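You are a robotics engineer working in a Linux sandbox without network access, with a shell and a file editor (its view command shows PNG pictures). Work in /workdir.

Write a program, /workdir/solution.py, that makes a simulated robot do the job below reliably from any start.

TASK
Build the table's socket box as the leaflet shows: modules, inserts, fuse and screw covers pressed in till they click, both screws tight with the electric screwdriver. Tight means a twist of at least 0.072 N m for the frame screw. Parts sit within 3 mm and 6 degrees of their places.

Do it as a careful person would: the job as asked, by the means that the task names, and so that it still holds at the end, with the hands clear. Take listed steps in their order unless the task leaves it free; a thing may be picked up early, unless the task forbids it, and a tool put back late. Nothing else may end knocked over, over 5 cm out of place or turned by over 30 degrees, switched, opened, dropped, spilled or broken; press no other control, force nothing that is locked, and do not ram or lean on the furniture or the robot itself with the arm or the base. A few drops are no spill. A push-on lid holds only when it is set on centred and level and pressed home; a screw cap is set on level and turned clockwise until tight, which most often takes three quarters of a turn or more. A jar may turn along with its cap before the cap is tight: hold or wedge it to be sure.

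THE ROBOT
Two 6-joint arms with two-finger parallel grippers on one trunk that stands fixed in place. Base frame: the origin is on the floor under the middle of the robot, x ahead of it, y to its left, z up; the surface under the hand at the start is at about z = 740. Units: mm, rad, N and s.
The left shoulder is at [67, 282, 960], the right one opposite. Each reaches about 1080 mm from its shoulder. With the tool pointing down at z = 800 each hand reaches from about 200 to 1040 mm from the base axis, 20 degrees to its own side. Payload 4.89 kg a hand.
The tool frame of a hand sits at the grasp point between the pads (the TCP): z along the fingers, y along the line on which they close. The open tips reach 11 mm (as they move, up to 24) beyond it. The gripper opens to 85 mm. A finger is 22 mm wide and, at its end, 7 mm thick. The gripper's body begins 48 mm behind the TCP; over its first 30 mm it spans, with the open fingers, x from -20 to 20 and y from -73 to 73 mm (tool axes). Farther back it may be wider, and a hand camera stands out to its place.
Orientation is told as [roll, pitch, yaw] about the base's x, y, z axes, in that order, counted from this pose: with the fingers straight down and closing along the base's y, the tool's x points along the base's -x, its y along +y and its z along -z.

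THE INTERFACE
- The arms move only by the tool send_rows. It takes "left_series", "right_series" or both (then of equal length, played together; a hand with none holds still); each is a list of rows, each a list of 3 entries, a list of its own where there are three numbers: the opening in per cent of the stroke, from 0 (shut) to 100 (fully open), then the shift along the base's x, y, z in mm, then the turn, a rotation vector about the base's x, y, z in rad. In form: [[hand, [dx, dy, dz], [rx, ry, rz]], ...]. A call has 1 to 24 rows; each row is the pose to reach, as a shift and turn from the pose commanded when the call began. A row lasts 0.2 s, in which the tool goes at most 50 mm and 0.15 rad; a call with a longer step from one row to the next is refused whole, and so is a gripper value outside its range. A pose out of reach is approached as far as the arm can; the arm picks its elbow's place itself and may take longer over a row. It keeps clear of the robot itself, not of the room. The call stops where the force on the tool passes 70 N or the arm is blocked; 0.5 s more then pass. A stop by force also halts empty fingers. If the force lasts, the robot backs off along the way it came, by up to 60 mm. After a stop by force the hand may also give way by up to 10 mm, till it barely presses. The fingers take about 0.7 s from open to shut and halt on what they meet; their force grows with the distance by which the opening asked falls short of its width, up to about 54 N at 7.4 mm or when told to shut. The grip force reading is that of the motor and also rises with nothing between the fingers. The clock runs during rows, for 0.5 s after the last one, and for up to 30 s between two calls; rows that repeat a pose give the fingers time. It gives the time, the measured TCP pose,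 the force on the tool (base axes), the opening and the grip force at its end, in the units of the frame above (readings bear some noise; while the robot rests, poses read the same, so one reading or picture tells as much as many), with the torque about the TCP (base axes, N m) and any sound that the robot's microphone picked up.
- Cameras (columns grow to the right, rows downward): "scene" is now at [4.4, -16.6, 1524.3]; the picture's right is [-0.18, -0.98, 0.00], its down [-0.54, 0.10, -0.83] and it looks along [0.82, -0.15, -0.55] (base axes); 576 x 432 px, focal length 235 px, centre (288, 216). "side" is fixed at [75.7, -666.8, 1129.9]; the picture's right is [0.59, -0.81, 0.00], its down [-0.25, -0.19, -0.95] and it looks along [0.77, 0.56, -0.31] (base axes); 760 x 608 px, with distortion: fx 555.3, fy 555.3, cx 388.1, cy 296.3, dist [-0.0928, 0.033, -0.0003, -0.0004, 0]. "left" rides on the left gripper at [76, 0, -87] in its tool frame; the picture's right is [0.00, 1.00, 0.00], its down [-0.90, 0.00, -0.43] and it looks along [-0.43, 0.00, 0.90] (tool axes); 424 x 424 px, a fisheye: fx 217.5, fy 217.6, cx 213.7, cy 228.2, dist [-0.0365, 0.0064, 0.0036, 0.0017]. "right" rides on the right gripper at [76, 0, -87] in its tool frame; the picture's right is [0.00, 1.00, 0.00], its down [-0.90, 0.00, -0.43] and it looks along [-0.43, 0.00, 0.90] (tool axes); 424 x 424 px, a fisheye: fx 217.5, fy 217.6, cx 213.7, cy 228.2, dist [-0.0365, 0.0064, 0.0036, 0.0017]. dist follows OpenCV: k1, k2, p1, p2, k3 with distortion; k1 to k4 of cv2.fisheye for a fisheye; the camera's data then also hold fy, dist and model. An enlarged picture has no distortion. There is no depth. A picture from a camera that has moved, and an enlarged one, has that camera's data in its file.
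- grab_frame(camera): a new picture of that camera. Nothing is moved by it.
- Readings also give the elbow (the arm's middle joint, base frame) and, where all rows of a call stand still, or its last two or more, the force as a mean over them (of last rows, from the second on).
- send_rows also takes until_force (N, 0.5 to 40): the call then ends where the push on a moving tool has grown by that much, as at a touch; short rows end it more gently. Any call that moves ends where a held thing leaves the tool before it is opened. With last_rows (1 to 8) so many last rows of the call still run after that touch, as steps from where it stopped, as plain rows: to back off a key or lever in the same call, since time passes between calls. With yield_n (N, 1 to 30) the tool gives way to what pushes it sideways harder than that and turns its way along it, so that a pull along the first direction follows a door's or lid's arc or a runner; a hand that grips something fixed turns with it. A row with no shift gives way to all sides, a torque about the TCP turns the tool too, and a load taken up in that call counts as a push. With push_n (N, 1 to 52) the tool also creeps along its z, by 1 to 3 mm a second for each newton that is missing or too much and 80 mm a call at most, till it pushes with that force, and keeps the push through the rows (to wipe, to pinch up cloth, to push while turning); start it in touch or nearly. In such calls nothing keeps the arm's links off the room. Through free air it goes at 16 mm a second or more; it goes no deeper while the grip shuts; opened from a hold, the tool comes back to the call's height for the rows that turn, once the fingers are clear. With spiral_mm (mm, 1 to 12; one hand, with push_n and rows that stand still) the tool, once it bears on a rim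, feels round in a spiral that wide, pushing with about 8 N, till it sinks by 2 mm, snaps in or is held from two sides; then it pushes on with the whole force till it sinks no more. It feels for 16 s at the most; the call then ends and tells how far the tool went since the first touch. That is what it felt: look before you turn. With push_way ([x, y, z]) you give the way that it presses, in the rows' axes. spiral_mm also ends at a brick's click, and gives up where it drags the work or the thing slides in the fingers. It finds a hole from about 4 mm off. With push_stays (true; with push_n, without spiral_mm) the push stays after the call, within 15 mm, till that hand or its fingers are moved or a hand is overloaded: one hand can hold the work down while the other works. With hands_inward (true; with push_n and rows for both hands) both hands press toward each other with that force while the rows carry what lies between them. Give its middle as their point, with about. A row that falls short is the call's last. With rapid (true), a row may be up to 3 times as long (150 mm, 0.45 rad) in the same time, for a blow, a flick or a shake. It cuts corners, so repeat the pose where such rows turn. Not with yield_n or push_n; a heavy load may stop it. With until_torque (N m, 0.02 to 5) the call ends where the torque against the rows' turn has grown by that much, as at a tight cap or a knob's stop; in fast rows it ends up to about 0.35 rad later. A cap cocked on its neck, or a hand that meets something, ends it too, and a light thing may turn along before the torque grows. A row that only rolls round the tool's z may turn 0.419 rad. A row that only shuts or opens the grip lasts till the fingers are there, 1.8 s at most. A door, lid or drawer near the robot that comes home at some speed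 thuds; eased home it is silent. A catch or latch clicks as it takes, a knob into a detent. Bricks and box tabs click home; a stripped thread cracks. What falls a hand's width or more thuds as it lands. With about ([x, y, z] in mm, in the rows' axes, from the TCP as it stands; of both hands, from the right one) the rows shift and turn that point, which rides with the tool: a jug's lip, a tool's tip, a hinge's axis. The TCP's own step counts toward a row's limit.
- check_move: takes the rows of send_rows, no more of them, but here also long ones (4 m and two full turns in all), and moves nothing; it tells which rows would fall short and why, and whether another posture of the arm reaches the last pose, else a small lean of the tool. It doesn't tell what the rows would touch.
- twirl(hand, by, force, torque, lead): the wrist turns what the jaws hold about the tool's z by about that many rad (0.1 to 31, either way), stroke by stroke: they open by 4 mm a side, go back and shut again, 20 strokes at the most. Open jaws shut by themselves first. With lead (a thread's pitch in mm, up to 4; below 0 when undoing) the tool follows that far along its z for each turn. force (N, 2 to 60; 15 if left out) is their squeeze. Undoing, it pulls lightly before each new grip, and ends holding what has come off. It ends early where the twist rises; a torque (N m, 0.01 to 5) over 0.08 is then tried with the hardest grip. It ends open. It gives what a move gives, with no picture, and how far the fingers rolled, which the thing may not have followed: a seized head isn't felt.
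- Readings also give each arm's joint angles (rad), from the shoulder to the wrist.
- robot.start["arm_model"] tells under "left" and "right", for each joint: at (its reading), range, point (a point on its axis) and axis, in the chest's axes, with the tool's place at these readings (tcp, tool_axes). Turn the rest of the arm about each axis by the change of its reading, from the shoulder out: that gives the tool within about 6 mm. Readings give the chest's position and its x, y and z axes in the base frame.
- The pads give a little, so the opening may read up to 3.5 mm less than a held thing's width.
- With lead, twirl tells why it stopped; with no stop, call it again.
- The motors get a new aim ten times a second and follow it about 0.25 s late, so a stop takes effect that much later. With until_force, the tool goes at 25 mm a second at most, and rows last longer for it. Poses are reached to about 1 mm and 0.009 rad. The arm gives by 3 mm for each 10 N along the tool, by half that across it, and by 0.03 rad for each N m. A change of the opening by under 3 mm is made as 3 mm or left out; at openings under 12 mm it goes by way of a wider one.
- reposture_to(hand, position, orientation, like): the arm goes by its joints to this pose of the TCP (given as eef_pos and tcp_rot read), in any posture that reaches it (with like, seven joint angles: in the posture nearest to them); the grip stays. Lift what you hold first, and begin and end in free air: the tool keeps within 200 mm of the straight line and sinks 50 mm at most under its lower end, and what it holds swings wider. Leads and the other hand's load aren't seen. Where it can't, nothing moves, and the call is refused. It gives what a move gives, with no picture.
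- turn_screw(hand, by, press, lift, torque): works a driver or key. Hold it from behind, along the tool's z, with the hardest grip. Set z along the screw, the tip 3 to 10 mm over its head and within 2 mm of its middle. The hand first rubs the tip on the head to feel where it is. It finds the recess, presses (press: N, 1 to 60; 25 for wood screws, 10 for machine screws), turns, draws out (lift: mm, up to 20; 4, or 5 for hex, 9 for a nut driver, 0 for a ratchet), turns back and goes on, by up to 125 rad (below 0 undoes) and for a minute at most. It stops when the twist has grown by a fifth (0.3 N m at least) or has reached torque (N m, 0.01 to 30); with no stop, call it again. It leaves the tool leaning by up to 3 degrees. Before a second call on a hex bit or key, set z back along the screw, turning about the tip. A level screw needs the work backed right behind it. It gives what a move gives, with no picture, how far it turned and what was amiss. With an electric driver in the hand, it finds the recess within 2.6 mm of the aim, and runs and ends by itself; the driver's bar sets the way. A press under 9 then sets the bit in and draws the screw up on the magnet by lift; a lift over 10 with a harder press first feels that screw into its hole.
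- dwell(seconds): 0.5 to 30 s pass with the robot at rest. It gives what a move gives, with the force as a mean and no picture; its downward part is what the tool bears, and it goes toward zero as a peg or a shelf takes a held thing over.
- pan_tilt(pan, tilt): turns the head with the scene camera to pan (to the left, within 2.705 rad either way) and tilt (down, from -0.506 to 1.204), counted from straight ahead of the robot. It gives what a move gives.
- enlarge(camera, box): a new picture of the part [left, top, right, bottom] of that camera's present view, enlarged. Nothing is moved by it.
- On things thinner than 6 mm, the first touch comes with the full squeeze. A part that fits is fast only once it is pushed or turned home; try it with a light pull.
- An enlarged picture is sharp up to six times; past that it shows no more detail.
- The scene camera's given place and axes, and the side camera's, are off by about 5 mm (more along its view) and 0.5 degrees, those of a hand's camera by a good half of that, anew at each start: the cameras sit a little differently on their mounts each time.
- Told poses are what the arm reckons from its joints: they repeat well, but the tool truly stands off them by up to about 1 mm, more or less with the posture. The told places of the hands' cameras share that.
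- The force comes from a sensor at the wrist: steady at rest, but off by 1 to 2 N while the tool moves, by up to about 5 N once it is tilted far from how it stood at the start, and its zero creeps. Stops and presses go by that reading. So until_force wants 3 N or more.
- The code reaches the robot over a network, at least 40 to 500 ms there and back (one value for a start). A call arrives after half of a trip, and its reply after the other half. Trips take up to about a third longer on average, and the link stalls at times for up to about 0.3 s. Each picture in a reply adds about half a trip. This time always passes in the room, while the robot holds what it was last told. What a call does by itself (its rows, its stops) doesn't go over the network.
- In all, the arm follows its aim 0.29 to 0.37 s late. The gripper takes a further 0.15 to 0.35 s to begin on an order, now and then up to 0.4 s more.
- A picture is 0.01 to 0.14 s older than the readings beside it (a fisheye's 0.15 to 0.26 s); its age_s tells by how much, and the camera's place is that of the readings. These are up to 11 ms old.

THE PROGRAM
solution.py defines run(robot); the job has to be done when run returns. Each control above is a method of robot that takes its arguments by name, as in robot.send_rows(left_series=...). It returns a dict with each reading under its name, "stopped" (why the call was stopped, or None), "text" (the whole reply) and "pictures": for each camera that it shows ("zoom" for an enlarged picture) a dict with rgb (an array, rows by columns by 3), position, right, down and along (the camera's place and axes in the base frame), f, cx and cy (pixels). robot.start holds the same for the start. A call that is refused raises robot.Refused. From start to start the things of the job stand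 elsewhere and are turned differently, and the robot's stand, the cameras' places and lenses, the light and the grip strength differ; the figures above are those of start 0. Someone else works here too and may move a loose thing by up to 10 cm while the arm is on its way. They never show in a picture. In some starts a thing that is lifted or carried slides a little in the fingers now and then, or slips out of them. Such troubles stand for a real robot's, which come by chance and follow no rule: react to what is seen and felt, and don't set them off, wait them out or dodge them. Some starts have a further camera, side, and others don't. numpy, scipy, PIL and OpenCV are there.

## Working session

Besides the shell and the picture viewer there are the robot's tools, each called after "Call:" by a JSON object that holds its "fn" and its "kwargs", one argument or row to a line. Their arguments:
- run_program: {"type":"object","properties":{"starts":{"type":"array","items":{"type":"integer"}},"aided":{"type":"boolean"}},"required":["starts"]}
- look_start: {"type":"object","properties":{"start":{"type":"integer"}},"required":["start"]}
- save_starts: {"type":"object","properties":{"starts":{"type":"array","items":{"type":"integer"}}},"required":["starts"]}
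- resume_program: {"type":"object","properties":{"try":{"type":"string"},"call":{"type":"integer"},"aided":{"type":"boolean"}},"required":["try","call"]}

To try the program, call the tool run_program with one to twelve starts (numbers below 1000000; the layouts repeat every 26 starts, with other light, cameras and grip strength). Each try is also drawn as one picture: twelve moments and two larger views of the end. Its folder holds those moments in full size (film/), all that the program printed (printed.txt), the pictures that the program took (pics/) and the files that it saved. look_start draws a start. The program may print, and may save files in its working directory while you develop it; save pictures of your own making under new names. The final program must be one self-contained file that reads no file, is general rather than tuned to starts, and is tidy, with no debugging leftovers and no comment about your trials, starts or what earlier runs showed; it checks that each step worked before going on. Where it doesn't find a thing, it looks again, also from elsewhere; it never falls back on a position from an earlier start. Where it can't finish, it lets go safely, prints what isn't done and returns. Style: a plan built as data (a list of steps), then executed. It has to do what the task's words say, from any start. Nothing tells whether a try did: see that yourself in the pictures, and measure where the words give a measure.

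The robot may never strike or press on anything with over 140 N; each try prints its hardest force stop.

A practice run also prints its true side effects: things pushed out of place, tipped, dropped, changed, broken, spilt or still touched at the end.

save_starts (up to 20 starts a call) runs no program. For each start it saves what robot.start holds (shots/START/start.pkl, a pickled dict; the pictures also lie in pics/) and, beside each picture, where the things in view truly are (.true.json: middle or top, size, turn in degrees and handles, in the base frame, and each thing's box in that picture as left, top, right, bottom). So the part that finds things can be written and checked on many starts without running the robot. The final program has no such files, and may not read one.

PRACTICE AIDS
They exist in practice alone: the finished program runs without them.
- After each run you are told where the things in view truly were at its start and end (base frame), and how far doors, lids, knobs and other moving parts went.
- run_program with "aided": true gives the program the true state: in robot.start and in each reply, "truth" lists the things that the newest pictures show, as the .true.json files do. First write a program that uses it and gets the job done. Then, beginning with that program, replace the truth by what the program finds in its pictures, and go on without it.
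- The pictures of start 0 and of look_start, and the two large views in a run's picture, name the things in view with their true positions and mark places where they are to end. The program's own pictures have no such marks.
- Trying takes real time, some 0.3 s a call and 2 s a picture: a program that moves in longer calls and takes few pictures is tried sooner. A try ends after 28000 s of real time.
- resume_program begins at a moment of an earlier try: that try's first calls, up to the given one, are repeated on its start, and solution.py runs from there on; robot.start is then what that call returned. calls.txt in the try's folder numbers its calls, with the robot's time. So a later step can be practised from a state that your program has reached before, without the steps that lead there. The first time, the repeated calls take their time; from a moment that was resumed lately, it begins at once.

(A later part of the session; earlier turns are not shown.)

```bash
cd /workdir; cat src/20*; cat src/35*
```

```text
# ----------------------------------------------------------------------------
# The robot: kinematics, body, motion and cameras
# ----------------------------------------------------------------------------

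SIDES = {"right": 1.0, "left": -1.0}
ARM_BASE = np.array([60.0, -420.0, 960.0])      # of the right arm; the left is its mirror image
UPPER_ARM, FOREARM, SIDE_STEP, WRIST_LINK, TOOL_LENGTH = 425.0, 392.0, 134.0, 100.0, 242.0
MAX_STRETCH, MAX_ROLL = 808.0, 2.95
STROKE, PAD_HALF = 85.0, 11.0


def tip_length(opening):
    """How far the finger tips reach beyond the TCP at this opening."""
    return math.sqrt(57.15 ** 2 - (opening / 2 - 5.5) ** 2) - 32.3


class Posture:
    """The arm's posture for one or many tool poses, elbow up and wrist ahead."""

    def __init__(self, side, tools):
        flip = np.array([1, SIDES[side], 1])
        pointing, back = tools[..., :3, 2] * flip, tools[..., :3, 0] * flip
        wrist = tools[..., :3, 3] * flip - TOOL_LENGTH * pointing - ARM_BASE
        radius = np.maximum(np.hypot(wrist[..., 0], wrist[..., 1]), SIDE_STEP + 1)
        swing = np.arctan2(wrist[..., 1], wrist[..., 0]) - np.arcsin(SIDE_STEP / radius)
        ahead, inward = heading(swing), heading(swing + math.pi / 2)
        link = unit(np.cross(pointing, inward))
        knuckle = wrist - WRIST_LINK * link
        out, up = (knuckle * ahead).sum(-1), knuckle[..., 2]
        self.stretch = np.hypot(out, up)
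        cosine = (UPPER_ARM ** 2 + self.stretch ** 2 - FOREARM ** 2) / (2 * UPPER_ARM * self.stretch)
        lift = np.arctan2(up, out) + np.arccos(np.clip(cosine, -1, 1))
        elbow = UPPER_ARM * (np.cos(lift)[..., None] * ahead + np.sin(lift)[..., None] * Z)
        self.roll = np.arctan2(-(back * np.cross(pointing, link)).sum(-1), -(back * link).sum(-1))
        pitch = np.arctan2(link[..., 2], (link * ahead).sum(-1))
        self.ok = ((self.stretch < MAX_STRETCH) & (out > 180) & (np.abs(self.roll) < MAX_ROLL)
                   & (np.abs((pointing * inward).sum(-1)) < 0.9) & (pitch > -1.1) & (pitch < 1.5))
        forearm_end = knuckle - SIDE_STEP * inward
        joints = [wrist, wrist - 30 * pointing, wrist - 50 * link, knuckle + 25 * inward,
                  knuckle - 20 * inward, knuckle - 75 * inward]
        joints += [forearm_end + (elbow - forearm_end) * k for k in (0, 0.12, 0.24, 0.36, 0.5)]
        self.centres = (np.stack(joints, -2) + ARM_BASE) * flip
        self.radii = np.array([45, 45, 45, 50, 50, 55, 77, 55, 50, 50, 50.0])


def rolled_tools(side, positions, pointings, rolls):
    """Tool poses from their places, the way they point and the last joint's angle."""
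    pointings = unit(pointings)
    tools = pose(positions, tool_axes(np.cross(pointings, X + 0.3 * Z), pointings))
    extra = (rolls - Posture(side, tools).roll) * SIDES[side]
    return tools @ pose(axes=turn(extra[..., None] * Z))


@lru_cache(None)
def hand_balls(opening):
    """The gripper as balls (x, y, z, radius) in the tool frame; the first 28 are the pads."""
    half, tip, balls = opening / 2, tip_length(opening), []
    for sign in (-1, 1):
        for y in (half + 1.5, half + 5.5):
            balls += [(x, sign * y, tip - 1.5, 1.5) for x in (-9.9, 0, 9.9)]
            balls += [(x, sign * y, tip - z, 1.5) for x in (-9.9, 9.9) for z in (10, 20)]
    crank = 0.56 - math.asin((half - 5.5) / 57.15)
    coupler = np.linspace((half + 25.5, tip - 51), (30.6 + 31.8 * math.cos(crank), 31.8 * math.sin(crank) - 83.3), 5)
    for sign in (-1, 1):
        balls += [(x, sign * (half + 8), tip - z, 5) for x in (-5, 5) for z in (11, 21, 31)]
        balls += [(x, sign * (half + 7.5), tip - 44.5, 8) for x in (-13, 0, 13)]
        balls += [(x, sign * y, z, 10) for x in (-7, 7) for y, z in coupler]
    balls += [(0, 0, -72, 24), (0, -24, -80, 22), (0, 24, -80, 22), (-42, 0, -98, 21)]
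    balls += [(0, 0, z, 42) for z in (-128, -160, -195)]
    balls += [(82, 0, -98, 23), (52, 0, -113, 12)]
    return np.array(balls, float)


@dataclass
class Picture:
    """An undistorted picture; `place` is the camera's pose (x right, y down, z along)."""
    rgb: np.ndarray
    place: np.ndarray
    f: float
    centre: np.ndarray
    tool: np.ndarray = None         # the pose and opening of the hand that took it
    opening: float = STROKE
    table: np.ndarray = None        # the table's colour as this camera sees it
    cache: dict = field(default_factory=dict)

    @property
    def eye(self):
        return self.place[:3, 3]

    def project(self, points):
        local = (np.asarray(points, float) - self.eye) @ self.place[:3, :3]
        return self.f * local[..., :2] / np.maximum(local[..., 2:], 1.0) + self.centre

    def inside(self, pixels, border=3):
        size = np.array(self.rgb.shape[1::-1])
        return ((pixels >= border) & (pixels < size - 1 - border)).all(-1)

    def scale(self, point):
        """Pixels to the millimetre at this point."""
        return self.f / max((point - self.eye) @ self.place[:3, 2], 1.0)


def ask(robot, control, **arguments):
    try:
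        return getattr(robot, control)(**arguments)
    except robot.Refused as refusal:
        raise Trouble(f"{control} was refused ({refusal})") from None


def camera_place(data):
    axes = np.stack([data["right"], data["down"], data["along"]], 1)
    return pose(data["position"], Rotation.from_matrix(axes).as_matrix())


class Arm:
    """One arm, with its gripper and its camera."""

    def __init__(self, robot, side):
        self.robot, self.side = robot, side
        self.lens = robot.start["pictures"][side]
        self.asked_opening = STROKE
        self.heard = ""
        self._read(robot.start)
        self.aim, self.readings = self.tool, 1
        self.mount = inverse(self.tool) @ camera_place(self.lens)
        self.camera_fix = np.eye(4)         # from the told to the true place of the camera
        self.table = None                   # the table's colour as this camera sees it
        self.held = None                    # the thing between the fingers

    @property
    def place(self):
        return self.tool

    @property
    def parked(self):
        return self.aim[0, 3] < 500

    def _read(self, reply):
        def get(name):
            return reply[f"{self.side}_{name}"]

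        self.tool = pose(get("eef_pos"), Rotation.from_euler("xyz", get("tcp_rot")).as_matrix() @ DOWN)
        self.force, self.torque = np.array(get("wrist_force")), np.array(get("wrist_torque"))
        self.opening = get("grip_width")
        self.stopped = reply["stopped"]
        self.text = reply["text"]  # dev
        self.heard += "".join(line for line in reply["text"].split("\n") if line.startswith("heard"))

    def send(self, tools, **options):
        """Plays these tool poses as rows; False if the call was stopped."""
        while len(tools):
            part, tools = tools[:20], tools[20:]
            rows = [[round(100 * self.asked_opening / STROKE, 2),
                     (t[:3, 3] - self.aim[:3, 3]).round(3).tolist(),
                     turn_vector(t[:3, :3] @ self.aim[:3, :3].T).round(5).tolist()] for t in part]
            self._read(ask(self.robot, "send_rows", **{f"{self.side}_series": rows}, **options))
            trace(self, part[-1], rows, options)
            # The commanded pose isn't told: the readings since the last stop are averaged for it.
            distance, angle = gap(part[-1], self.tool)
            lost = self.stopped or "push_n" in options or distance > 2.5 or angle > 0.03
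            self.readings = 1 if lost else min(self.readings + 1, 6)
            self.aim = between(part[-1], self.tool, 1 / self.readings)
            if self.stopped and (self.held or "left the tool" not in self.stopped):
                return False
            if self.stopped:        # the hand has only come clear of a thing, and goes on
                tools = [*part[np.argmin([np.dot(gap(t, self.tool), (1, 300)) for t in part]):], *tools]
        return True

    def line(self, goal, step=30.0, **options):
        """Moves straight to the goal, by rows of at most `step` mm."""
        distance, angle = gap(goal, self.aim)
        count = max(1, math.ceil(distance / step), math.ceil(angle / 0.12))
        return self.send([between(self.aim, goal, (k + 1) / count) for k in range(count)] + [goal], **options)

    def reach(self, goal, step=10.0):
        """Moves straight to the goal, also out of a push, in which the arm has given way."""
        for _ in range(10):
            if not self.line(goal, step):
                break
            if gap(goal, self.tool)[0] < 2.5:
                return
        raise Trouble(f"the {self.side} arm did not get through ({self.stopped})")

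    def rise(self, height, step=10.0):
        self.reach(shifted(self.aim, height * Z), step)

    def feel(self, depth, step=1.5, force=4.0):
        """Goes gently down by `depth` mm; True if it touched something on the way."""
        return not self.line(shifted(self.aim, -depth * Z), step, until_force=force)

    def touch(self, depth, step=1.5, force=3.0):
        """The tool's height where it meets something within `depth` mm, felt till that repeats; else None."""
        goal, lowest = shifted(self.aim, -depth * Z), np.inf
        while not self.line(goal, step, until_force=force) or self.tool[2, 3] > goal[2, 3] + 2.5:
            if self.tool[2, 3] > lowest - 0.5:
                return min(lowest, self.tool[2, 3])
            lowest, step = self.tool[2, 3], 0.6
        return None

    def push(self, force, rows=5, **options):
        """Presses straight down with this force."""
        self.send([self.aim] * rows, push_n=force, push_way=[0, 0, -1], **options)

    def grip(self, opening):
        """Opens or shuts the fingers, and gives the width that they come to."""
        self.asked_opening = float(np.clip(opening, 0, STROKE))
        self.send([self.aim])
        return self.opening

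    def camera(self, tool):
        return tool @ self.mount @ self.camera_fix

    def photo(self, point, radius):
        """An enlarged picture of the ball with this radius round the point."""
        local = point_of(inverse(self.camera(self.tool)), point)
        angle = math.atan2(math.hypot(*local[:2]), local[2])
        half = np.clip(self.lens["f"] * math.atan(radius / np.linalg.norm(local)), 36, 110)
        away = min(self.lens["f"] * angle * (1 - 0.035 * angle ** 2), 215 - 1.3 * half)
        spot = away * unit(local[:2]) + [self.lens["cx"], self.lens["cy"]]
        spot = np.clip(spot, half, np.array(self.lens["rgb"].shape[1::-1]) - half)
        box = [int(v) for v in (*(spot - half), *(spot + half))]
        data = ask(self.robot, "enlarge", camera=self.side, box=box)["pictures"]["zoom"]
        return Picture(np.asarray(data["rgb"]), self.camera(self.tool), data["f"],
                       np.array([data["cx"], data["cy"]]) - 0.5, self.tool, self.opening, self.table)


class Head:
    """The head's camera, which is never turned."""

    def __init__(self, robot):
        self.robot, lens = robot, robot.start["pictures"]["scene"]
        self.whole = Picture(np.asarray(lens["rgb"]), camera_place(lens), lens["f"], np.array([lens["cx"], lens["cy"]]))

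    def photo(self, point, arm):
        """An enlarged picture of what lies round the point, where this arm works."""
        half = np.array([44, 33])
        spot = np.clip(self.whole.project(point), half, self.whole.rgb.shape[1::-1] - half)
        box = [int(v) for v in (*(spot - half), *(spot + half))]
        data = ask(self.robot, "enlarge", camera="scene", box=box)["pictures"]["zoom"]
        rgb = np.asarray(data["rgb"])
        return Picture(rgb, camera_place(data), data["f"], np.array([data["cx"], data["cy"]]) - 0.5,
                       arm.tool, arm.opening, np.median(rgb[::4, ::4], (0, 1)) + 3)


# ----------------------------------------------------------------------------
# The parts. Each stands in its own frame as it does in the finished box:
# x to the right as seen from the FRONT label, z up, the origin in its middle
# ----------------------------------------------------------------------------

BAYS = 49.0 * (np.arange(6) - 2.5)
SCREW_X, POCKET_X, FUSE_X, SLOT_X = 155.0, 10.5, 11.0, 173.5
SCREW_TOP = 9.5     # how high the top of a screw's head is over its middle
THREAD = 4.2        # how far a screw goes down as it is tightened
RECESS = 2.8        # how deep the driver's bit goes into its head
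CATCH = 3.55        # a loose insert stands higher than this over its own pocket, and lower over another
# For each insert, a point on the outline of the print on its top
DECALS = {"blue": (3.7, 4.4), "yellow": (3.7, 4.4), "purple": (2.2, 3.0), "green": (2.7, 2.7)}
LEFT_INSERTS = {"grey carrier": "blue insert", "beige carrier": "purple insert"}


def housing_shape():
    end = np.array([(179, -28), (179, -10.5), (173.5, -10.5), (173.5, -15.5), (164.5, -15.5),
                    (164.5, 15.5), (173.5, 15.5), (173.5, 10.5), (179, 10.5), (179, 28)])
    outline = np.vstack([end, -end])
    shape = Shape(2.0).solid((-179, -28, -20), (179, 28, -12))
    for a, b, normal in shape.sides(outline, 20):
        shape.edge(a, b, Z, normal, inset=0.3)
    shape.walls(rectangle(179, 28), -20, 20, None).face(outline, 20, "aluminium")
    for x in BAYS:
        shape.mark(rectangle(23, 23, x), 20, "aluminium", hole=True)
    for x in BAYS[1:] - 24.5:
        shape.solid((x - 1.5, -28, -20), (x + 1.5, 28, 20))
    for sign in (-1, 1):
        shape.mark(circle(2.7, sign * SCREW_X), 20, hole=True)
        shape.solid((-179, sign * 23, -20), (179, sign * 28, 20))
        shape.solid((sign * 145.5, -28, -20), (sign * 179, 28, 20))
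    for x in (-139, -145, -133, -87, -81, -75):
        shape.tell((x, -28, 2.5), -Y, "label").tell((-x, 28, 2.5), Y, "not label")
    return shape


def frame_shape():
    shape = Shape(2.0).prism(rectangle(179, 28), -5.5, 5.5, "black", 0.6)
    window = rectangle(146.5, 23.4)
    shape.mark(window, 5.5, hole=True).rim(window, -5.5, -1, -1)
    for sign in (-1, 1):
        shape.mark(circle(3.25, sign * SCREW_X), 5.5, hole=True)
        shape.solid((-179, sign * 23.4, -5.5), (179, sign * 28, 5.5))
        shape.solid((sign * 146.5, -28, -5.5), (sign * 179, 28, 5.5))
        for x in np.linspace(-140, 140, 40):
            shape.spot((x, sign * 25.6, 5.5), Z, "black")
    return shape


def module_shape(colour):
    shape, top, foot = Shape(2.0), rectangle(22.5, 22.5), rectangle(22.2, 22.2)
    shape.rim(top, 22, rounding=0.3).face(top, 22, colour).walls(top, -6.5, 22, colour, 0.3)
    shape.rim(foot, -22, -1, 1, 1.8).face(foot, -22, colour, -1).walls(foot, -22, -6.5, colour, 1.8)
    return shape.solid((-22.2, -22.2, -22), (22.2, 22.2, 6)).solid((-22.5, -22.5, -6.5), (22.5, 22.5, 22))


def switch_shape():
    shape = module_shape("black").mark(rectangle(7, 13, -10.3), 25, "red")
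    for x, y in rectangle(4, 9, -10.3):
        shape.tell((x, y, 25), Z, "red").tell((-x, y, 22), Z, "not red")
    return shape.mark(circle(6.5, FUSE_X), 22, hole=True).solid((-17.3, -13, 22), (-3.3, 13, 25))


def mains_shape():
    shape = module_shape("white").mark(circle(19.5), 22, "white", hole=True)
    shape.boxes = Boxes.between((-22.2, -22.2, -22), (22.2, 22.2, 6.5))
    for angle in np.arange(4) * math.pi / 2:
        shape.solid((19.5, -22.5, -6.5), (22.5, 22.5, 22), turn(angle * Z))
        shape.solid((19.5, -8, 6.5), (23.5, 8, 22), turn((angle + math.pi / 4) * Z))
        shape.tell(9.5 * heading(angle) + 6.5 * Z, Z, "white" if angle % math.pi else "hole")
    for x, y in circle(19.5)[1::3]:
        shape.tell((x, y, 22), Z, "edge")
    return shape


def charger_shape():
    shape = module_shape("teal")
    for y in (-7.7, 7.7):
        shape.mark(rectangle(8, 3, 0, y), 22, "not teal").tell((y, 0, 22), Z, "teal")
        for x in (-4, 0, 4):
            shape.tell((x, y, 22), Z, "not teal")
    return shape


def carrier_shape(colour):
    shape = module_shape(colour)
    for x in (-POCKET_X, POCKET_X):
        shape.mark(rectangle(7.95, 8.95, x), 22, "hole", hole=True)
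        for point in ((x, 8.95, 22), (x, -8.95, 22), (1.757 * x, 4, 22), (1.757 * x, -4, 22)):
            shape.tell(point, Z, "edge")
    return shape


def tee_shape(colour):
    half = np.array([(-8.5, -15), (-0.5, -15), (-0.5, -10), (8.5, -10)])
    shape = Shape(1.2).prism(np.vstack([half, half[::-1] * (1, -1)]), -13, 13, colour, 1.0)
    return shape.solid((-8.5, -15, -13), (-0.5, 15, 13)).solid((-0.5, -10, -13), (8.5, 10, 13))


def inlet_shape():
    shape = tee_shape("black")
    for z in (2.4, 3.4, 4.4):
        shape.tell((8.5, 0, z), X, "edge").tell((8.5, 0, -z), X, "not edge")
    return shape


def insert_shape(colour):
    shape = Shape(1.2).block(7.5, 8.5, -13, 13, colour, 1.3).blank(rectangle(6, 7), 13)
    for (x, y), corner in zip(rectangle(*DECALS[colour]), rectangle(5.5, 6.3)):
        shape.tell((x, y, 13), Z, "edge").tell((x, y, -13), -Z, "not edge").spot((*corner, 13), Z, colour)
    return shape


def fuse_shape():
    shape = Shape(1.2).turned([(2.7, -12), (4.7, -12), (6, -10.2), (6, 13), (5, 14), (0, 14)], "orange")
    shape.turned([(0, -14), (1.7, -14), (2.7, -13), (2.7, -12)], "steel")
    for x, y in rectangle(0.8, 0.8):
        shape.tell((x, y, 14), Z, "orange").tell((x, y, -14), -Z, "not orange")
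    return shape


def screw_shape():
    profile = [(0, -10), (1.6, -10), (2.4, -9), (2.4, 5.8), (4.5, 5.8), (4.5, 8.5), (3.5, 9.5), (0, 9.5)]
    return Shape(0.8).turned(profile, "steel")


def cover_shape():
    shape = Shape(0.8).turned([(5.2, -5), (8, -5), (8, 3.5), (4.8, 4.9), (0, 5.5)], "white")
    for x, y in circle(5)[::3]:
        shape.tell((x, y, 4.8), Z, "not edge").tell((x, y, -5), -Z, "edge")
    return shape.rim(circle(5.2), -5, -1, -1)


def finger_shape():
    """The two pads of the open gripper, in the tool frame."""
    shape, tip = Shape(1.0), tip_length(STROKE)
    for sign in (-1, 1):
        inner, strip, outer = (sign * (STROKE / 2 + y) for y in (0.44, 2.03, 7.1))
        root = tip - 37.03
        shape.edge((-PAD_HALF, inner, root), (-PAD_HALF, inner, tip - 7), -X, -sign * Y)
        for y in (strip, outer):
            shape.edge((PAD_HALF, y, root), (PAD_HALF, y, tip - 7), X, X)
        shape.edge((PAD_HALF, strip, root), (PAD_HALF, outer, root), X, X, inset=0.5)
        shape.edge((PAD_HALF, inner, tip), (PAD_HALF, outer, tip), X, Z, 4.03, crease=0, inset=0.8)
    return shape


def leaflet_shape():
    """The lower part of the leaning leaflet; x runs along its foot."""
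    back = turn(-0.44 * X)
    sheet = Shape(8.0).edge((-210, 0, 0), (210, 0, 0), -Y, -Y)
    for x in (-210, 210):
        sheet.edge((x, 0, 0), (x, 0, 100), -Y, -Y)
    for x, z in itertools.product(np.linspace(-200, 200, 25), (6, 20, 35)):
        sheet.spot((x, 0, z), -Y, "white")
    shape = Shape(8.0).add(sheet, pose(axes=back)).solid((-212, 0, 29), (212, 60, 297), back)
    return shape.solid((-212, 2, 0), (212, 200, 4)).solid((-212, 12, 0), (212, 200, 25))


def block_shape():
    shape = Shape(3.0).block(57, 17.5, -7.5, 7.5, "wood")
    for x, radius in ((-41.3, 2.7), (0, 2.7), (41.3, 6.3)):
        shape.mark(circle(radius, x), 7.5, hole=True)
    return shape


def stand_shape():
    return Shape(3.0).block(52.5, 35, -35, 35, "wood", 0.3).mark(circle(5.3), 35, hole=True)


BIT = 112.5      # how far the tip of the driver's bit lies under its body


def driver_shape():
    """The electric screwdriver, from the tip of its bit; the red end of its bar points along -y."""
    shape = Shape(2.0).block(20.9, 20.9, BIT, BIT + 108, "orange", 5.7)
    shape.turned([(3, BIT - 25), (6.3, BIT - 25), (14.4, BIT - 16.5), (14.4, BIT)], "black")
    shape.turned([(3, 7.5), (3, BIT - 25)], "steel").solid((-0.5, -0.5, 0), (0.5, 0.5, 7.5))
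    return shape.add(Shape(1.5).block(4, 10, BIT - 13.7, BIT - 5.3, "red", 0.6), pose([0, -21, 0]))


@dataclass
class Hold:
    """Two faces to grip: how far apart, where (a box between them), and how much of them (mm2)."""
    closing: np.ndarray
    width: float
    low: tuple
    high: tuple
    area: float
    cost: float = 0.0


UPRIGHT, ON_ITS_BACK, ON_ITS_SIDE = np.eye(3), turn(math.pi / 2 * Y), turn(math.pi / 2 * X)
END_FOR_END, SCREW_REST = turn(math.pi * X), turn(math.radians(81) * Y)
ANY_SIDE = (UPRIGHT, ON_ITS_BACK, ON_ITS_SIDE, END_FOR_END, ON_ITS_BACK.T, ON_ITS_SIDE.T)


@dataclass(eq=False)
class Kind:
    """One kind of part."""
    shape: Shape
    symmetry: int = 1           # how many turns about its z leave it the same; 0 if it is round
    holds: tuple = ()
    rests: tuple = (UPRIGHT,)   # the ways in which it may lie: first the usual one, then the steadiest
    sink: float = 0.0           # how far it goes down from the rim of its place till it is home
    guided: float = 0.0         # how far of that the fingers must take it
    sure: float = 0.0           # and how far it must have gone, for it to be in and not on the rim
    springs: bool = False       # whether it may spring off if it is let go before it has clicked
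    tops: tuple = ()            # the points at which it is pressed home
    pressing: float = 0.0       # the opening of the fingers that press it
    clicks: bool = True
    seen: float = 0.5           # the least score of a picture that shows it
    told: float = 0.45          # the least match of its tells when it is the right way round

    def height(self, axes):
        """How high its origin is above the table when it rests with these axes."""
        edges = self.shape.edges
        rounded = edges[:, :3] @ axes[2] - edges[:, 12] * np.linalg.norm(np.cross(edges[:, 3:6], axes[2]), axis=1)
        return -min(rounded.min(), (self.shape.boxes.corners() @ axes[2]).min())

    def rested(self, place, ground=TABLE):
        """The pose nearest to this one in which it lies still on level ground."""
        ups = np.vstack([rest[2] @ self.alike()[:, :3, :3] for rest in self.rests]) @ place[:3, :3].T
        up = ups[ups[:, 2].argmax()]
        axes = turn(unit(np.cross(up, Z)) * math.acos(min(up[2], 1))) @ place[:3, :3]
        return pose([*place[:2, 3], ground + self.height(axes)], axes)

    def laid(self, place, rests, ground):
        """Poses in which it lies at this spot, in these ways; the first is nearest to the one given."""
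        place, middle = self.rested(place, ground), point_of(place, self.shape.middle)
        others = [self.rested(pose(middle - rest @ self.shape.middle, rest), ground) for rest in rests
                  if (self.alike()[:, :3, :3] @ rest[2] @ place[2, :3]).max() < 0.98]
        return [place, *others]

    def swing(self, place):
        """By how much its heading may have been mistaken."""
        if self.symmetry == 0 and abs(place[2, 2]) > 0.9:
            return 0.0
        return math.pi if self.shape.size < 150 else 16 / self.shape.size

    def alike(self):
        """The turns that leave it the same."""
        count = self.symmetry or 24
        return pose(axes=turn(np.arange(count)[:, None] * math.tau / count * Z))


def module(shape, symmetry=2, top=22.0, pressing=0.0):
    holds = (Hold(Y, 45, (-22, 0, -6), (22, 0, 22), 280), Hold(X, 45, (0, -22, -6), (0, 22, 22), 280),
             Hold(Y, 44, (-20, 0, -20), (20, 0, 6), 280, 0.2), Hold(X, 44, (0, -20, -20), (0, 20, 6), 280, 0.2))
    return Kind(shape, symmetry, holds, ANY_SIDE[:8 - 2 * symmetry],
                sink=32, guided=16, sure=9, tops=(top * Z,), pressing=pressing)


def tee(shape):
    holds = (Hold(X, 17, (0, -9, -12), (0, 9, 12), 170), Hold(Y, 30, (-8, 0, -12), (-1, 0, 12), 80, 0.1),
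             Hold(Y, 20, (1, 0, -12), (8, 0, 12), 80, 0.2), Hold(Z, 26, (-8, -9, 0), (8, 9, 0), 170, 0.1))
    rests = (UPRIGHT, ON_ITS_BACK.T, ON_ITS_BACK, ON_ITS_SIDE, ON_ITS_SIDE @ turn(-0.507 * Z))
    if shape.tells:     # without them, it is the same either way up
        rests += tuple(rest @ END_FOR_END for rest in (UPRIGHT, *rests[3:]))
    return Kind(shape, 1, holds, rests, sink=26, guided=10, sure=8, tops=(13 * Z,), clicks=False)


def insert(colour):
    holds = (Hold(Y, 17, (-7, 0, -12), (7, 0, 12), 130), Hold(X, 15, (0, -8, -12), (0, 8, 12), 140),
             Hold(Z, 26, (-7, -8, 0), (7, 8, 0), 150))
    return Kind(insert_shape(colour), 2, holds, (ON_ITS_BACK, UPRIGHT, ON_ITS_SIDE, END_FOR_END),
                sink=23, guided=9, sure=7.5, tops=(13 * Z,), told=0.12)


KINDS = {
    "leaflet": Kind(leaflet_shape()),
    "stand": Kind(stand_shape(), 2),
    "block": Kind(block_shape()),
    "driver": Kind(driver_shape(), 1, (Hold(X, 42, (0, -15, BIT + 62), (0, 15, BIT + 102), 600),),
                   sink=65.5, guided=65.5, sure=58),
    "housing": Kind(housing_shape(), 1,
                    (Hold(Y, 56, (-11, 0, -18), (11, 0, 20), 550), Hold(X, 3, (0, -12, -5), (0, 12, 20), 300, 0.5))),
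    "frame": Kind(frame_shape(), 2, (Hold(Y, 56, (44, 0, -5), (66, 0, 5), 200),
                                     *(Hold(Y, 4.6, (44, y, -5), (66, y, 5), 200) for y in (-25.7, 25.7))),
                  sink=12, guided=12, sure=9, tops=((-168, 0, 5.5), (168, 0, 5.5)), clicks=False),
    "switch": module(switch_shape(), 1, pressing=32),
    "mains": module(mains_shape(), top=6.5),
    "charger": module(charger_shape()),
    "grey carrier": module(carrier_shape("grey")),
    "beige carrier": module(carrier_shape("beige")),
    "inlet": tee(inlet_shape()),
    "grommet": tee(tee_shape("red")),
    "fuse": Kind(fuse_shape(), 0, (Hold(Y, 12, (0, 0, -10), (0, 0, 13), 11),), (ON_ITS_BACK, END_FOR_END),
                 sink=22, guided=8, sure=4.8, tops=(14 * Z,)),
    "cover": Kind(cover_shape(), 0, (Hold(Y, 16, (-1, 0, -4), (1, 0, 3), 18),), (UPRIGHT, ON_ITS_BACK, END_FOR_END),
                  sink=3.7, guided=3.7, sure=0.7, springs=True, tops=(5.5 * Z,), told=0),
    "screw": Kind(screw_shape(), 0, (Hold(Y, 9, (-1.5, 0, 5.5), (1.5, 0, 8.5), 16),), (SCREW_REST, END_FOR_END),
                  sink=11.6, guided=4, sure=3, seen=0.4),
    **{f"{colour} insert": insert(colour) for colour in DECALS},
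}
```

```bash
cd /workdir; for s in 131 123 133; do echo == $s; awk '/ck [0-9]+ 20 /{f=1} f' runs/086_start$s/trace.txt | grep -v '^      ' | cut -c1-170 | head -120; done
```

```text
== 131
ck 770 20 fit in the cover 1
  #125 inspect cover 1 0.98 lead 4.9 [ 0.1 -0.8  0.2] 
cover 1: r w16 15>15 c0.9
  #126 confirm cover 1 0.90 [0.  0.2 0.3]
  take: touched -0.4 floor 3.0 force [ 1. -1.  1.]
  take: width 15.6 force [ 1. -1.  0.] seat [-0.1  0.2  0. ]
  #127 held 0.86 [-0.3  0.1 -0.3] 0.0 
  #128 confirm housing 0.83 [ 0.3 -1.5  0.4]
  base 0.84 [ 0.7 -0.1 -0.1]
  line up [ 1.5  -1.81  1.08] 0.005
  #129 held 0.87 [ 0.1 -0.  -0.1] 0.0 
  #130 confirm housing 0.92 [-0.1 -0.2  0.6]
  base 0.84 [-0. -0. -0.]
  line up [ 0.4   0.09 -0.15] 0.007
  in: touched True sunk 1.0 of 4.5 force [ 1. -0.  1.] 
  push 0: sunk 3.5 moved [ 0.4 -0.3 -2.5]  
  push hard 20: sunk 3.6 [-3.5 -2.  20.9] 
  push hard 30: sunk 4.6 [-7.5 -2.9 29.3] heard: snap
    20 N -1.3 heard: snap
    30 N -1.5 heard: snap
    40 N -1.6 heard: snap
    52 N -1.8 heard: snap
    20 N -1.5 heard: snap
    3 N -1.0 heard: snap
  press right lean 15: first -0.3, at 3 N -1.0 [ 0. -1.  3.] heard: snap
    20 N 0.1 heard: snap
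    30 N -0.1 heard: snap
    40 N -0.2 heard: snap
    52 N -0.6 heard: snap
    20 N -0.4 heard: snap
    3 N 0.1 heard: snap
  press left lean 15: first 1.1, at 3 N 0.1 [-0. -1.  3.] heard: snap
ck 846 21 fit in the cover 2
  #131 inspect cover 2 0.98 lead 5.0 [ 1.6  1.2 -0.1] 
cover 2: l w16 -30>-30 c2.2
  take: touched -1.0 floor 1.9 force [ 1. -1.  3.]
  take: width 16.0 force [ 0. -1.  2.] seat [0.8 0.4 0.2]
  #132 held 0.79 [0.4 0.  0.1] -0.0 
  #133 confirm housing 0.73 [-2.2  0.7  0.3]
  base 0.68 [-0.  -0.1  0.3]
  line up [-2.08  0.21  2.41] 0.009
  #134 held 0.81 [ 0.1 -0.  -0. ] -0.0 
  #135 confirm housing 0.77 [ 0.4 -0.2  0.2]
  base 0.73 [ 0.1 -0.   0.2]
  line up [ 0.36  0.45 -0.16] 0.004
  in: touched True sunk 1.0 of 4.3 force [ 0. -1.  3.] 
  push 0: sunk 1.0 moved [0. 0. 0.]  
  push 3: sunk 3.9 moved [ 1.2 -1.4 -2.9]  
  push hard 20: sunk 4.0 [-8.1 -1.7 19.4] 
  push hard 30: sunk 4.4 [-10.4  -2.   28.9] heard: snap
    20 N -0.7 heard: snap
    30 N -0.9 heard: snap
    40 N -1.0 heard: snap
    52 N -1.1 heard: snap
    20 N -0.8 heard: snap
    3 N 0.0 heard: snapheard: pop
  press left lean 0: first 0.2, at 3 N 0.0 [1. 0. 4.] heard: snapheard: pop
    20 N 0.6 heard: snap
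    30 N 0.3 heard: snap
    40 N 0.3 heard: snap
    52 N 0.2 heard: snap
    20 N 0.5 heard: snap
    3 N 1.2 heard: snapheard: pop
  press left lean 0: first 1.4, at 3 N 1.2 [-0.  1.  4.] heard: snapheard: pop
    20 N 1.3 
    30 N 1.0 heard: snap
    40 N 1.0 heard: snap
    52 N 0.9 heard: snap
    20 N 1.2 heard: snap
    3 N 2.1 heard: snapheard: pop
  press left lean 0: first 2.0, at 3 N 2.1 [-0. -0.  2.] heard: snapheard: pop
cover 2: l w16 0>0 c2.2 via [734. 328.] z1
  #136 confirm cover 2 0.95 [-0.3 -0.2  0. ]
  take: touched None floor 55.0 force [-0. -0.  2.]
  take: width 16.0 force [-1. -0.  2.] seat [-0.2 -0.3  0.3]
  #137 held 0.68 [0.  0.  0.1] 0.0 
  set down True 0.3
  #138 inspect cover 2 0.98 lead 5.0 [ 0.2 -0.4 -0.1] 
  #139 round cover 2 0.94 lead 3.9 [ 0.5 -0.1 -0.6] 
cover 2: l w16 0>0 c0.5
  #143 confirm cover 2 0.89 [-0.3 -0.1 -0. ]
  take: touched -0.8 floor 2.8 force [0. 0. 2.]
  take: width 16.0 force [0. 0. 1.] seat [-0.4 -0.   0.3]
  #144 held 0.80 [-0.7  0.  -0.5] -0.0 
  #145 confirm housing 0.74 [ 0.4  0.3 -0. ]
  base 0.57 [-0.1 -0.   0. ]
  line up [0.19 1.14 0.95] 0.003
  in: touched True sunk 0.2 of 4.2 force [0. 0. 2.] 
  push 0: sunk 0.2 moved [ 0.1 -0.1  0. ]  
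  push 3: sunk 2.4 moved [-3.6 -0.8 -2.2] it sank and bears again, or is 
  push hard 20: sunk 2.7 [-8.5  0.6 19.9] 
  push hard 30: sunk 2.9 [-11.4   1.1  29.4] 
  push hard 40: sunk 6.3 [-13.5   0.9  35.5] heard: snap
    20 N -1.2 
    30 N -1.3 
    40 N -1.4 
    52 N -1.3 
    20 N -1.0 
    3 N -0.8 
  press left lean 0: first -0.9, at 3 N -0.8 [-0.  0.  4.] 
ck 1062 end
== 123
ck 847 20 fit in the cover 1
  #129 inspect cover 1 0.98 lead 4.9 [ 0.4 -0.7  0.1] 
cover 1: r w16 0>0 c0.5
  #130 confirm cover 1 0.90 [0.3 0.3 0.4]
  take: touched -0.5 floor 3.2 force [ 0. -0.  1.]
  take: width 16.0 force [ 0. -0.  0.] seat [ 0.7  0.  -0.3]
  #131 held 0.75 [ 0.4 -0.1  0.2] -0.0 
  #132 confirm housing 0.70 [ 0.2 -1.5  0.2]
  base 0.74 [ 0.8  0.2 -0. ]
  line up [ 1.29 -0.77  1.92] 0.005
  #133 held 0.67 [ 0.1  0.  -0.1] 0.0 
  #134 confirm housing 0.70 [0.2 0.1 0.3]
  base 0.77 [ 0.1  0.  -0. ]
  line up [ 0.38  0.41 -0.69] 0.004
  in: touched True sunk 0.1 of 4.9 force [-0. -0.  0.] 
  push 0: sunk 0.1 moved [0.1 0.1 0. ]  
  push 3: sunk 2.4 moved [-2.6  0.1 -2.3]  it sank and bears again, or i 
  push hard 20: sunk 2.7 [-2.4  1.1 20.3] 
  push hard 30: sunk 2.8 [-4.4 -0.1 29.3] 
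  push hard 40: sunk 3.9 [-6.7 -2.  38.8] heard: snap
    20 N 0.2 
    30 N -0.3 heard: snap
    40 N -0.2 heard: snap
    52 N -0.3 heard: snap
    20 N 0.0 heard: snap
    3 N 0.5 heard: snap
  press right lean 0: first 1.0, at 3 N 0.5 [ 1. -0.  3.] heard: snap
    20 N 1.3 
    30 N 1.1 heard: snap
    40 N 1.0 heard: snap
    52 N 0.9 heard: snap
    20 N 1.3 heard: snap
    3 N 1.8 heard: snapheard: pop
  press left lean 0: first 1.8, at 3 N 1.8 [ 0. -2.  4.] heard: snapheard: pop
    20 N 1.5 
    30 N 1.2 heard: snap
    40 N 1.1 heard: snap
    52 N 1.0 heard: snap
    20 N 1.4 heard: snap
    3 N 1.7 heard: snap
  press right lean 0: first 1.9, at 3 N 1.7 [-0. -1.  5.] heard: snap
    20 N 1.2 
    30 N 0.7 heard: snap
    40 N 0.7 heard: snap
    52 N 0.6 heard: snap
    20 N 0.8 heard: snap
    3 N 1.9 heard: snapheard: pop
  press left lean 0: first 1.7, at 3 N 1.9 [-1. -1.  4.] heard: snapheard: pop
cover 1: r w16 0>0 c2.2 via [ 734. -104.] z1
  #135 confirm cover 1 0.59 [-0.1 -1.7  1. ]
  take: touched None floor 55.6 force [-0.  0.  0.]
  take: width 16.0 force [-0.  0.  1.] seat [ 0.1 -0.  -0.2]
  #136 held 0.60 [-0.1 -0.1 -0. ] 0.0 
  set down True 0.4
  #137 inspect cover 1 0.98 lead 5.0 [0.  0.  0.1] 
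  #138 round cover 1 0.92 lead 4.0 [ 0.5  0.  -0.2] 
cover 1: r w16 0>0 c0.5
  #142 confirm cover 1 0.88 [-0.3 -0.1  0.5]
  take: touched -0.5 floor 3.3 force [-0. -1.  0.]
  take: width 15.6 force [-1. -1. -1.] seat [-0.2  0.4 -0.2]
  #143 held 0.77 [-0.4 -0.1 -0.4] -0.0 
  #144 confirm housing 0.73 [-0.1 -1.2  0.4]
  base 0.73 [ 0.  0. -0.]
  line up [-0.18 -1.56  0.21] 0.003
  #145 held 0.72 [ 0. -0. -0.] 0.0 
  #146 confirm housing 0.72 [ 0.1 -0.   0.3]
  base 0.76 [ 0.  0. -0.]
  line up [-0.19 -0.43  0.02] 0.004
  in: touched True sunk -0.4 of 4.4 force [-1. -0.  0.] 
  push 0: sunk -0.0 moved [0.1 0.  0. ]  
  push 3: sunk 2.7 moved [-2.4 -0.3 -2.7]  it sank and bears again, or i 
  push hard 20: sunk 3.0 [-4.6 -2.4 20.7] 
  push hard 30: sunk 3.0 [-7.1 -3.4 30.3] 
  push hard 40: sunk 3.7 [-7.4 -2.4 38.8] 
    20 N 0.2 
    30 N -1.0 heard: snap
    40 N -1.1 heard: snap
    52 N -1.2 heard: snap
    20 N -0.9 heard: snap
    3 N -0.5 heard: snap
  press right lean 0: first 0.6, at 3 N -0.5 [1. 0. 3.] heard: snap
ck 1101 21 fit in the cover 2
  #147 inspect cover 2 0.98 lead 4.3 [ 0.9 -0.9  0.5] 
cover 2: l w16 30>30 c1.4
  #148 confirm cover 2 0.98 [ 0.3  0.3 -0. ]
  take: touched -0.1 floor 1.8 force [ 1. -1. -0.]
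  take: width 15.6 force [ 1. -0. -2.] seat [ 0.2  0.1 -0.1]
  #149 held 0.95 [ 0.1 -0.   0.1] 0.0 
  #150 confirm housing 0.75 [ 0.5  0.1 -1.3]
  base 0.93 [-0.6 -0.  -0. ]
  line up [ 1.73 -0.15 -2.95] 0.014
  #151 held 0.96 [ 0. -0. -0.] 0.0 
  #152 confirm housing 0.76 [-0.6 -0.3  0.1]
  base 0.97 [ 0.1 -0.2  0. ]
  line up [-1.26 -0.57  1.61] 0.003
  #153 held 0.94 [ 0. -0. -0.] 0.0 
  #154 confirm housing 0.86 [ 1.1  0.4 -0.3]
  base 0.97 [-0.6 -0.1  0. ]
  line up [-0.22  0.38 -0.65] 0.004
  in: touched True sunk -0.6 of 4.0 force [ 1. -0.  0.] 
  push 0: sunk -0.0 moved [0.2 0.1 0. ]  
  push 3: sunk 2.7 moved [-4.8 -1.1 -2.6] it sank and bears again, or is 
  push hard 20: sunk 3.0 [-6.2  0.1 19.6] 
  push hard 30: sunk 3.1 [-9.2  0.  30.4] 
  push hard 40: sunk 5.1 [-12.2   0.6  40. ] heard: snap
    20 N -0.6 
    30 N -0.8 
    40 N -0.8 
    52 N -0.9 
    20 N -0.6 
    3 N -0.3 
  press left lean 0: first -0.2, at 3 N -0.3 [-1. -2.  3.] 
ck 1147 end
== 133
ck 835 20 fit in the cover 1
  #130 inspect cover 1 0.97 lead 5.0 [ 0.4 -0.3  0.1] 
cover 1: r w16 0>0 c0.5
  #131 confirm cover 1 0.84 [0.  0.3 0.2]
  take: touched -0.8 floor 4.0 force [-0.  1.  1.]
  take: width 16.0 force [-1.  0. -1.] seat [-0.8 -0.6 -0. ]
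  #132 held 0.79 [-1.2  0.  -0.6] 0.0 
  #133 confirm housing 0.71 [ 2.8 -2.1  0.1]
  base 0.59 [-0.4 -0.   0. ]
  line up [ 0.88 -3.24 -0.03] 0.009
  #134 held 0.82 [ 0. -0. -0.] 0.0 
  #135 confirm housing 0.69 [-1.7  0.6 -0.4]
  base 0.56 [-0.2 -0.3 -0. ]
  line up [-0.14  0.47 -0.61] 0.014
  in: touched True sunk -0.1 of 5.4 force [-1.  0.  0.] 
  push 0: sunk -0.0 moved [0.1 0.  0. ]  
  push 3: sunk 2.4 moved [-2.1 -0.1 -2.4]  it sank and bears again, or i 
  push hard 20: sunk 3.7 [-10.7  -2.1  19.5] heard: snap
    20 N -1.2 
    30 N -1.3 
    40 N -1.4 
    52 N -1.5 
    20 N -1.2 
    3 N -0.9 
  press right lean 0: first -0.8, at 3 N -0.9 [-1.  0.  4.] 
ck 873 21 fit in the cover 2
  #136 inspect cover 2 0.98 lead 4.6 [ 1.4 -1.  -0.2] 
cover 2: r w16 0>0 c2.3 via [ 734. -120.] z1
  #137 confirm cover 2 0.90 [-0.8  0.6 -0.1]
  take: touched -1.0 floor 2.7 force [-0.  0.  0.]
  take: width 16.0 force [-1.  0. -0.] seat [-0.1  0.3  0.1]
  #138 held 0.63 [-0.4  0.  -0.2] 0.0 
  set down True -0.8
  #139 inspect cover 2 0.97 lead 5.0 [-0.4 -0.5  0. ] 
cover 2: l w16 0>0 c0.5
  #140 confirm cover 2 0.92 [-0.1  0.2  0.1]
  take: touched -0.7 floor 3.9 force [ 0. -0.  1.]
  take: width 16.0 force [ 0. -0.  1.] seat [-0.4 -0.5 -0. ]
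  #141 held 0.79 [-0.9 -0.1 -0.5] -0.0 
  #142 confirm housing 0.70 [ 0.4  0.8 -1.2]
  base 0.78 [ 0.9 -0.1 -0.1]
  line up [ 2.3   1.1  -1.06] 0.007
  #143 held 0.75 [ 0.   0.  -0.1] -0.0 
  #144 confirm housing 0.71 [ 0.3 -0.  -0.8]
  base 0.77 [ 0.  -0.1 -0.1]
  line up [ 0.08 -0.08  0.26] 0.005
  in: touched True sunk 2.2 of 4.8 force [ 0. -0.  1.] 
  push hard 20: sunk 2.5 [-5.1  1.1 20.3] 
  push hard 30: sunk 2.6 [-8.1  1.4 29.3] 
  push hard 40: sunk 3.6 [-10.3   1.2  38.4] heard: snap
    20 N 0.7 
    30 N 0.3 heard: snap
    40 N 0.2 heard: snap
    52 N -0.0 heard: snap
    20 N 0.3 heard: snap
    3 N 1.1 heard: snapheard: pop
  press left lean 0: first 1.3, at 3 N 1.1 [0. 1. 4.] heard: snapheard: pop
    20 N 0.5 
    30 N 0.1 heard: snap
    40 N 0.0 heard: snap
    52 N -0.6 heard: snap
    20 N -0.3 heard: snap
    3 N 0.3 heard: snap
  press left lean 0: first 0.8, at 3 N 0.3 [ 0. -2.  3.] heard: snap
    20 N 0.2 
    30 N -0.2 heard: snap
    40 N -0.3 heard: snap
    52 N -0.5 heard: snap
    20 N -0.3 heard: snap
    3 N 0.3 heard: snap
  press left lean 0: first 0.8, at 3 N 0.3 [ 0. -2.  3.] heard: snap
    20 N -0.2 
    30 N -1.1 heard: snap
    40 N -1.2 heard: snap
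    52 N -1.3 heard: snap
    20 N -1.0 heard: snap
    3 N -0.7 heard: snap
  press left lean 0: first 0.7, at 3 N -0.7 [-0. -0.  3.] heard: snap
ck 1056 end
```

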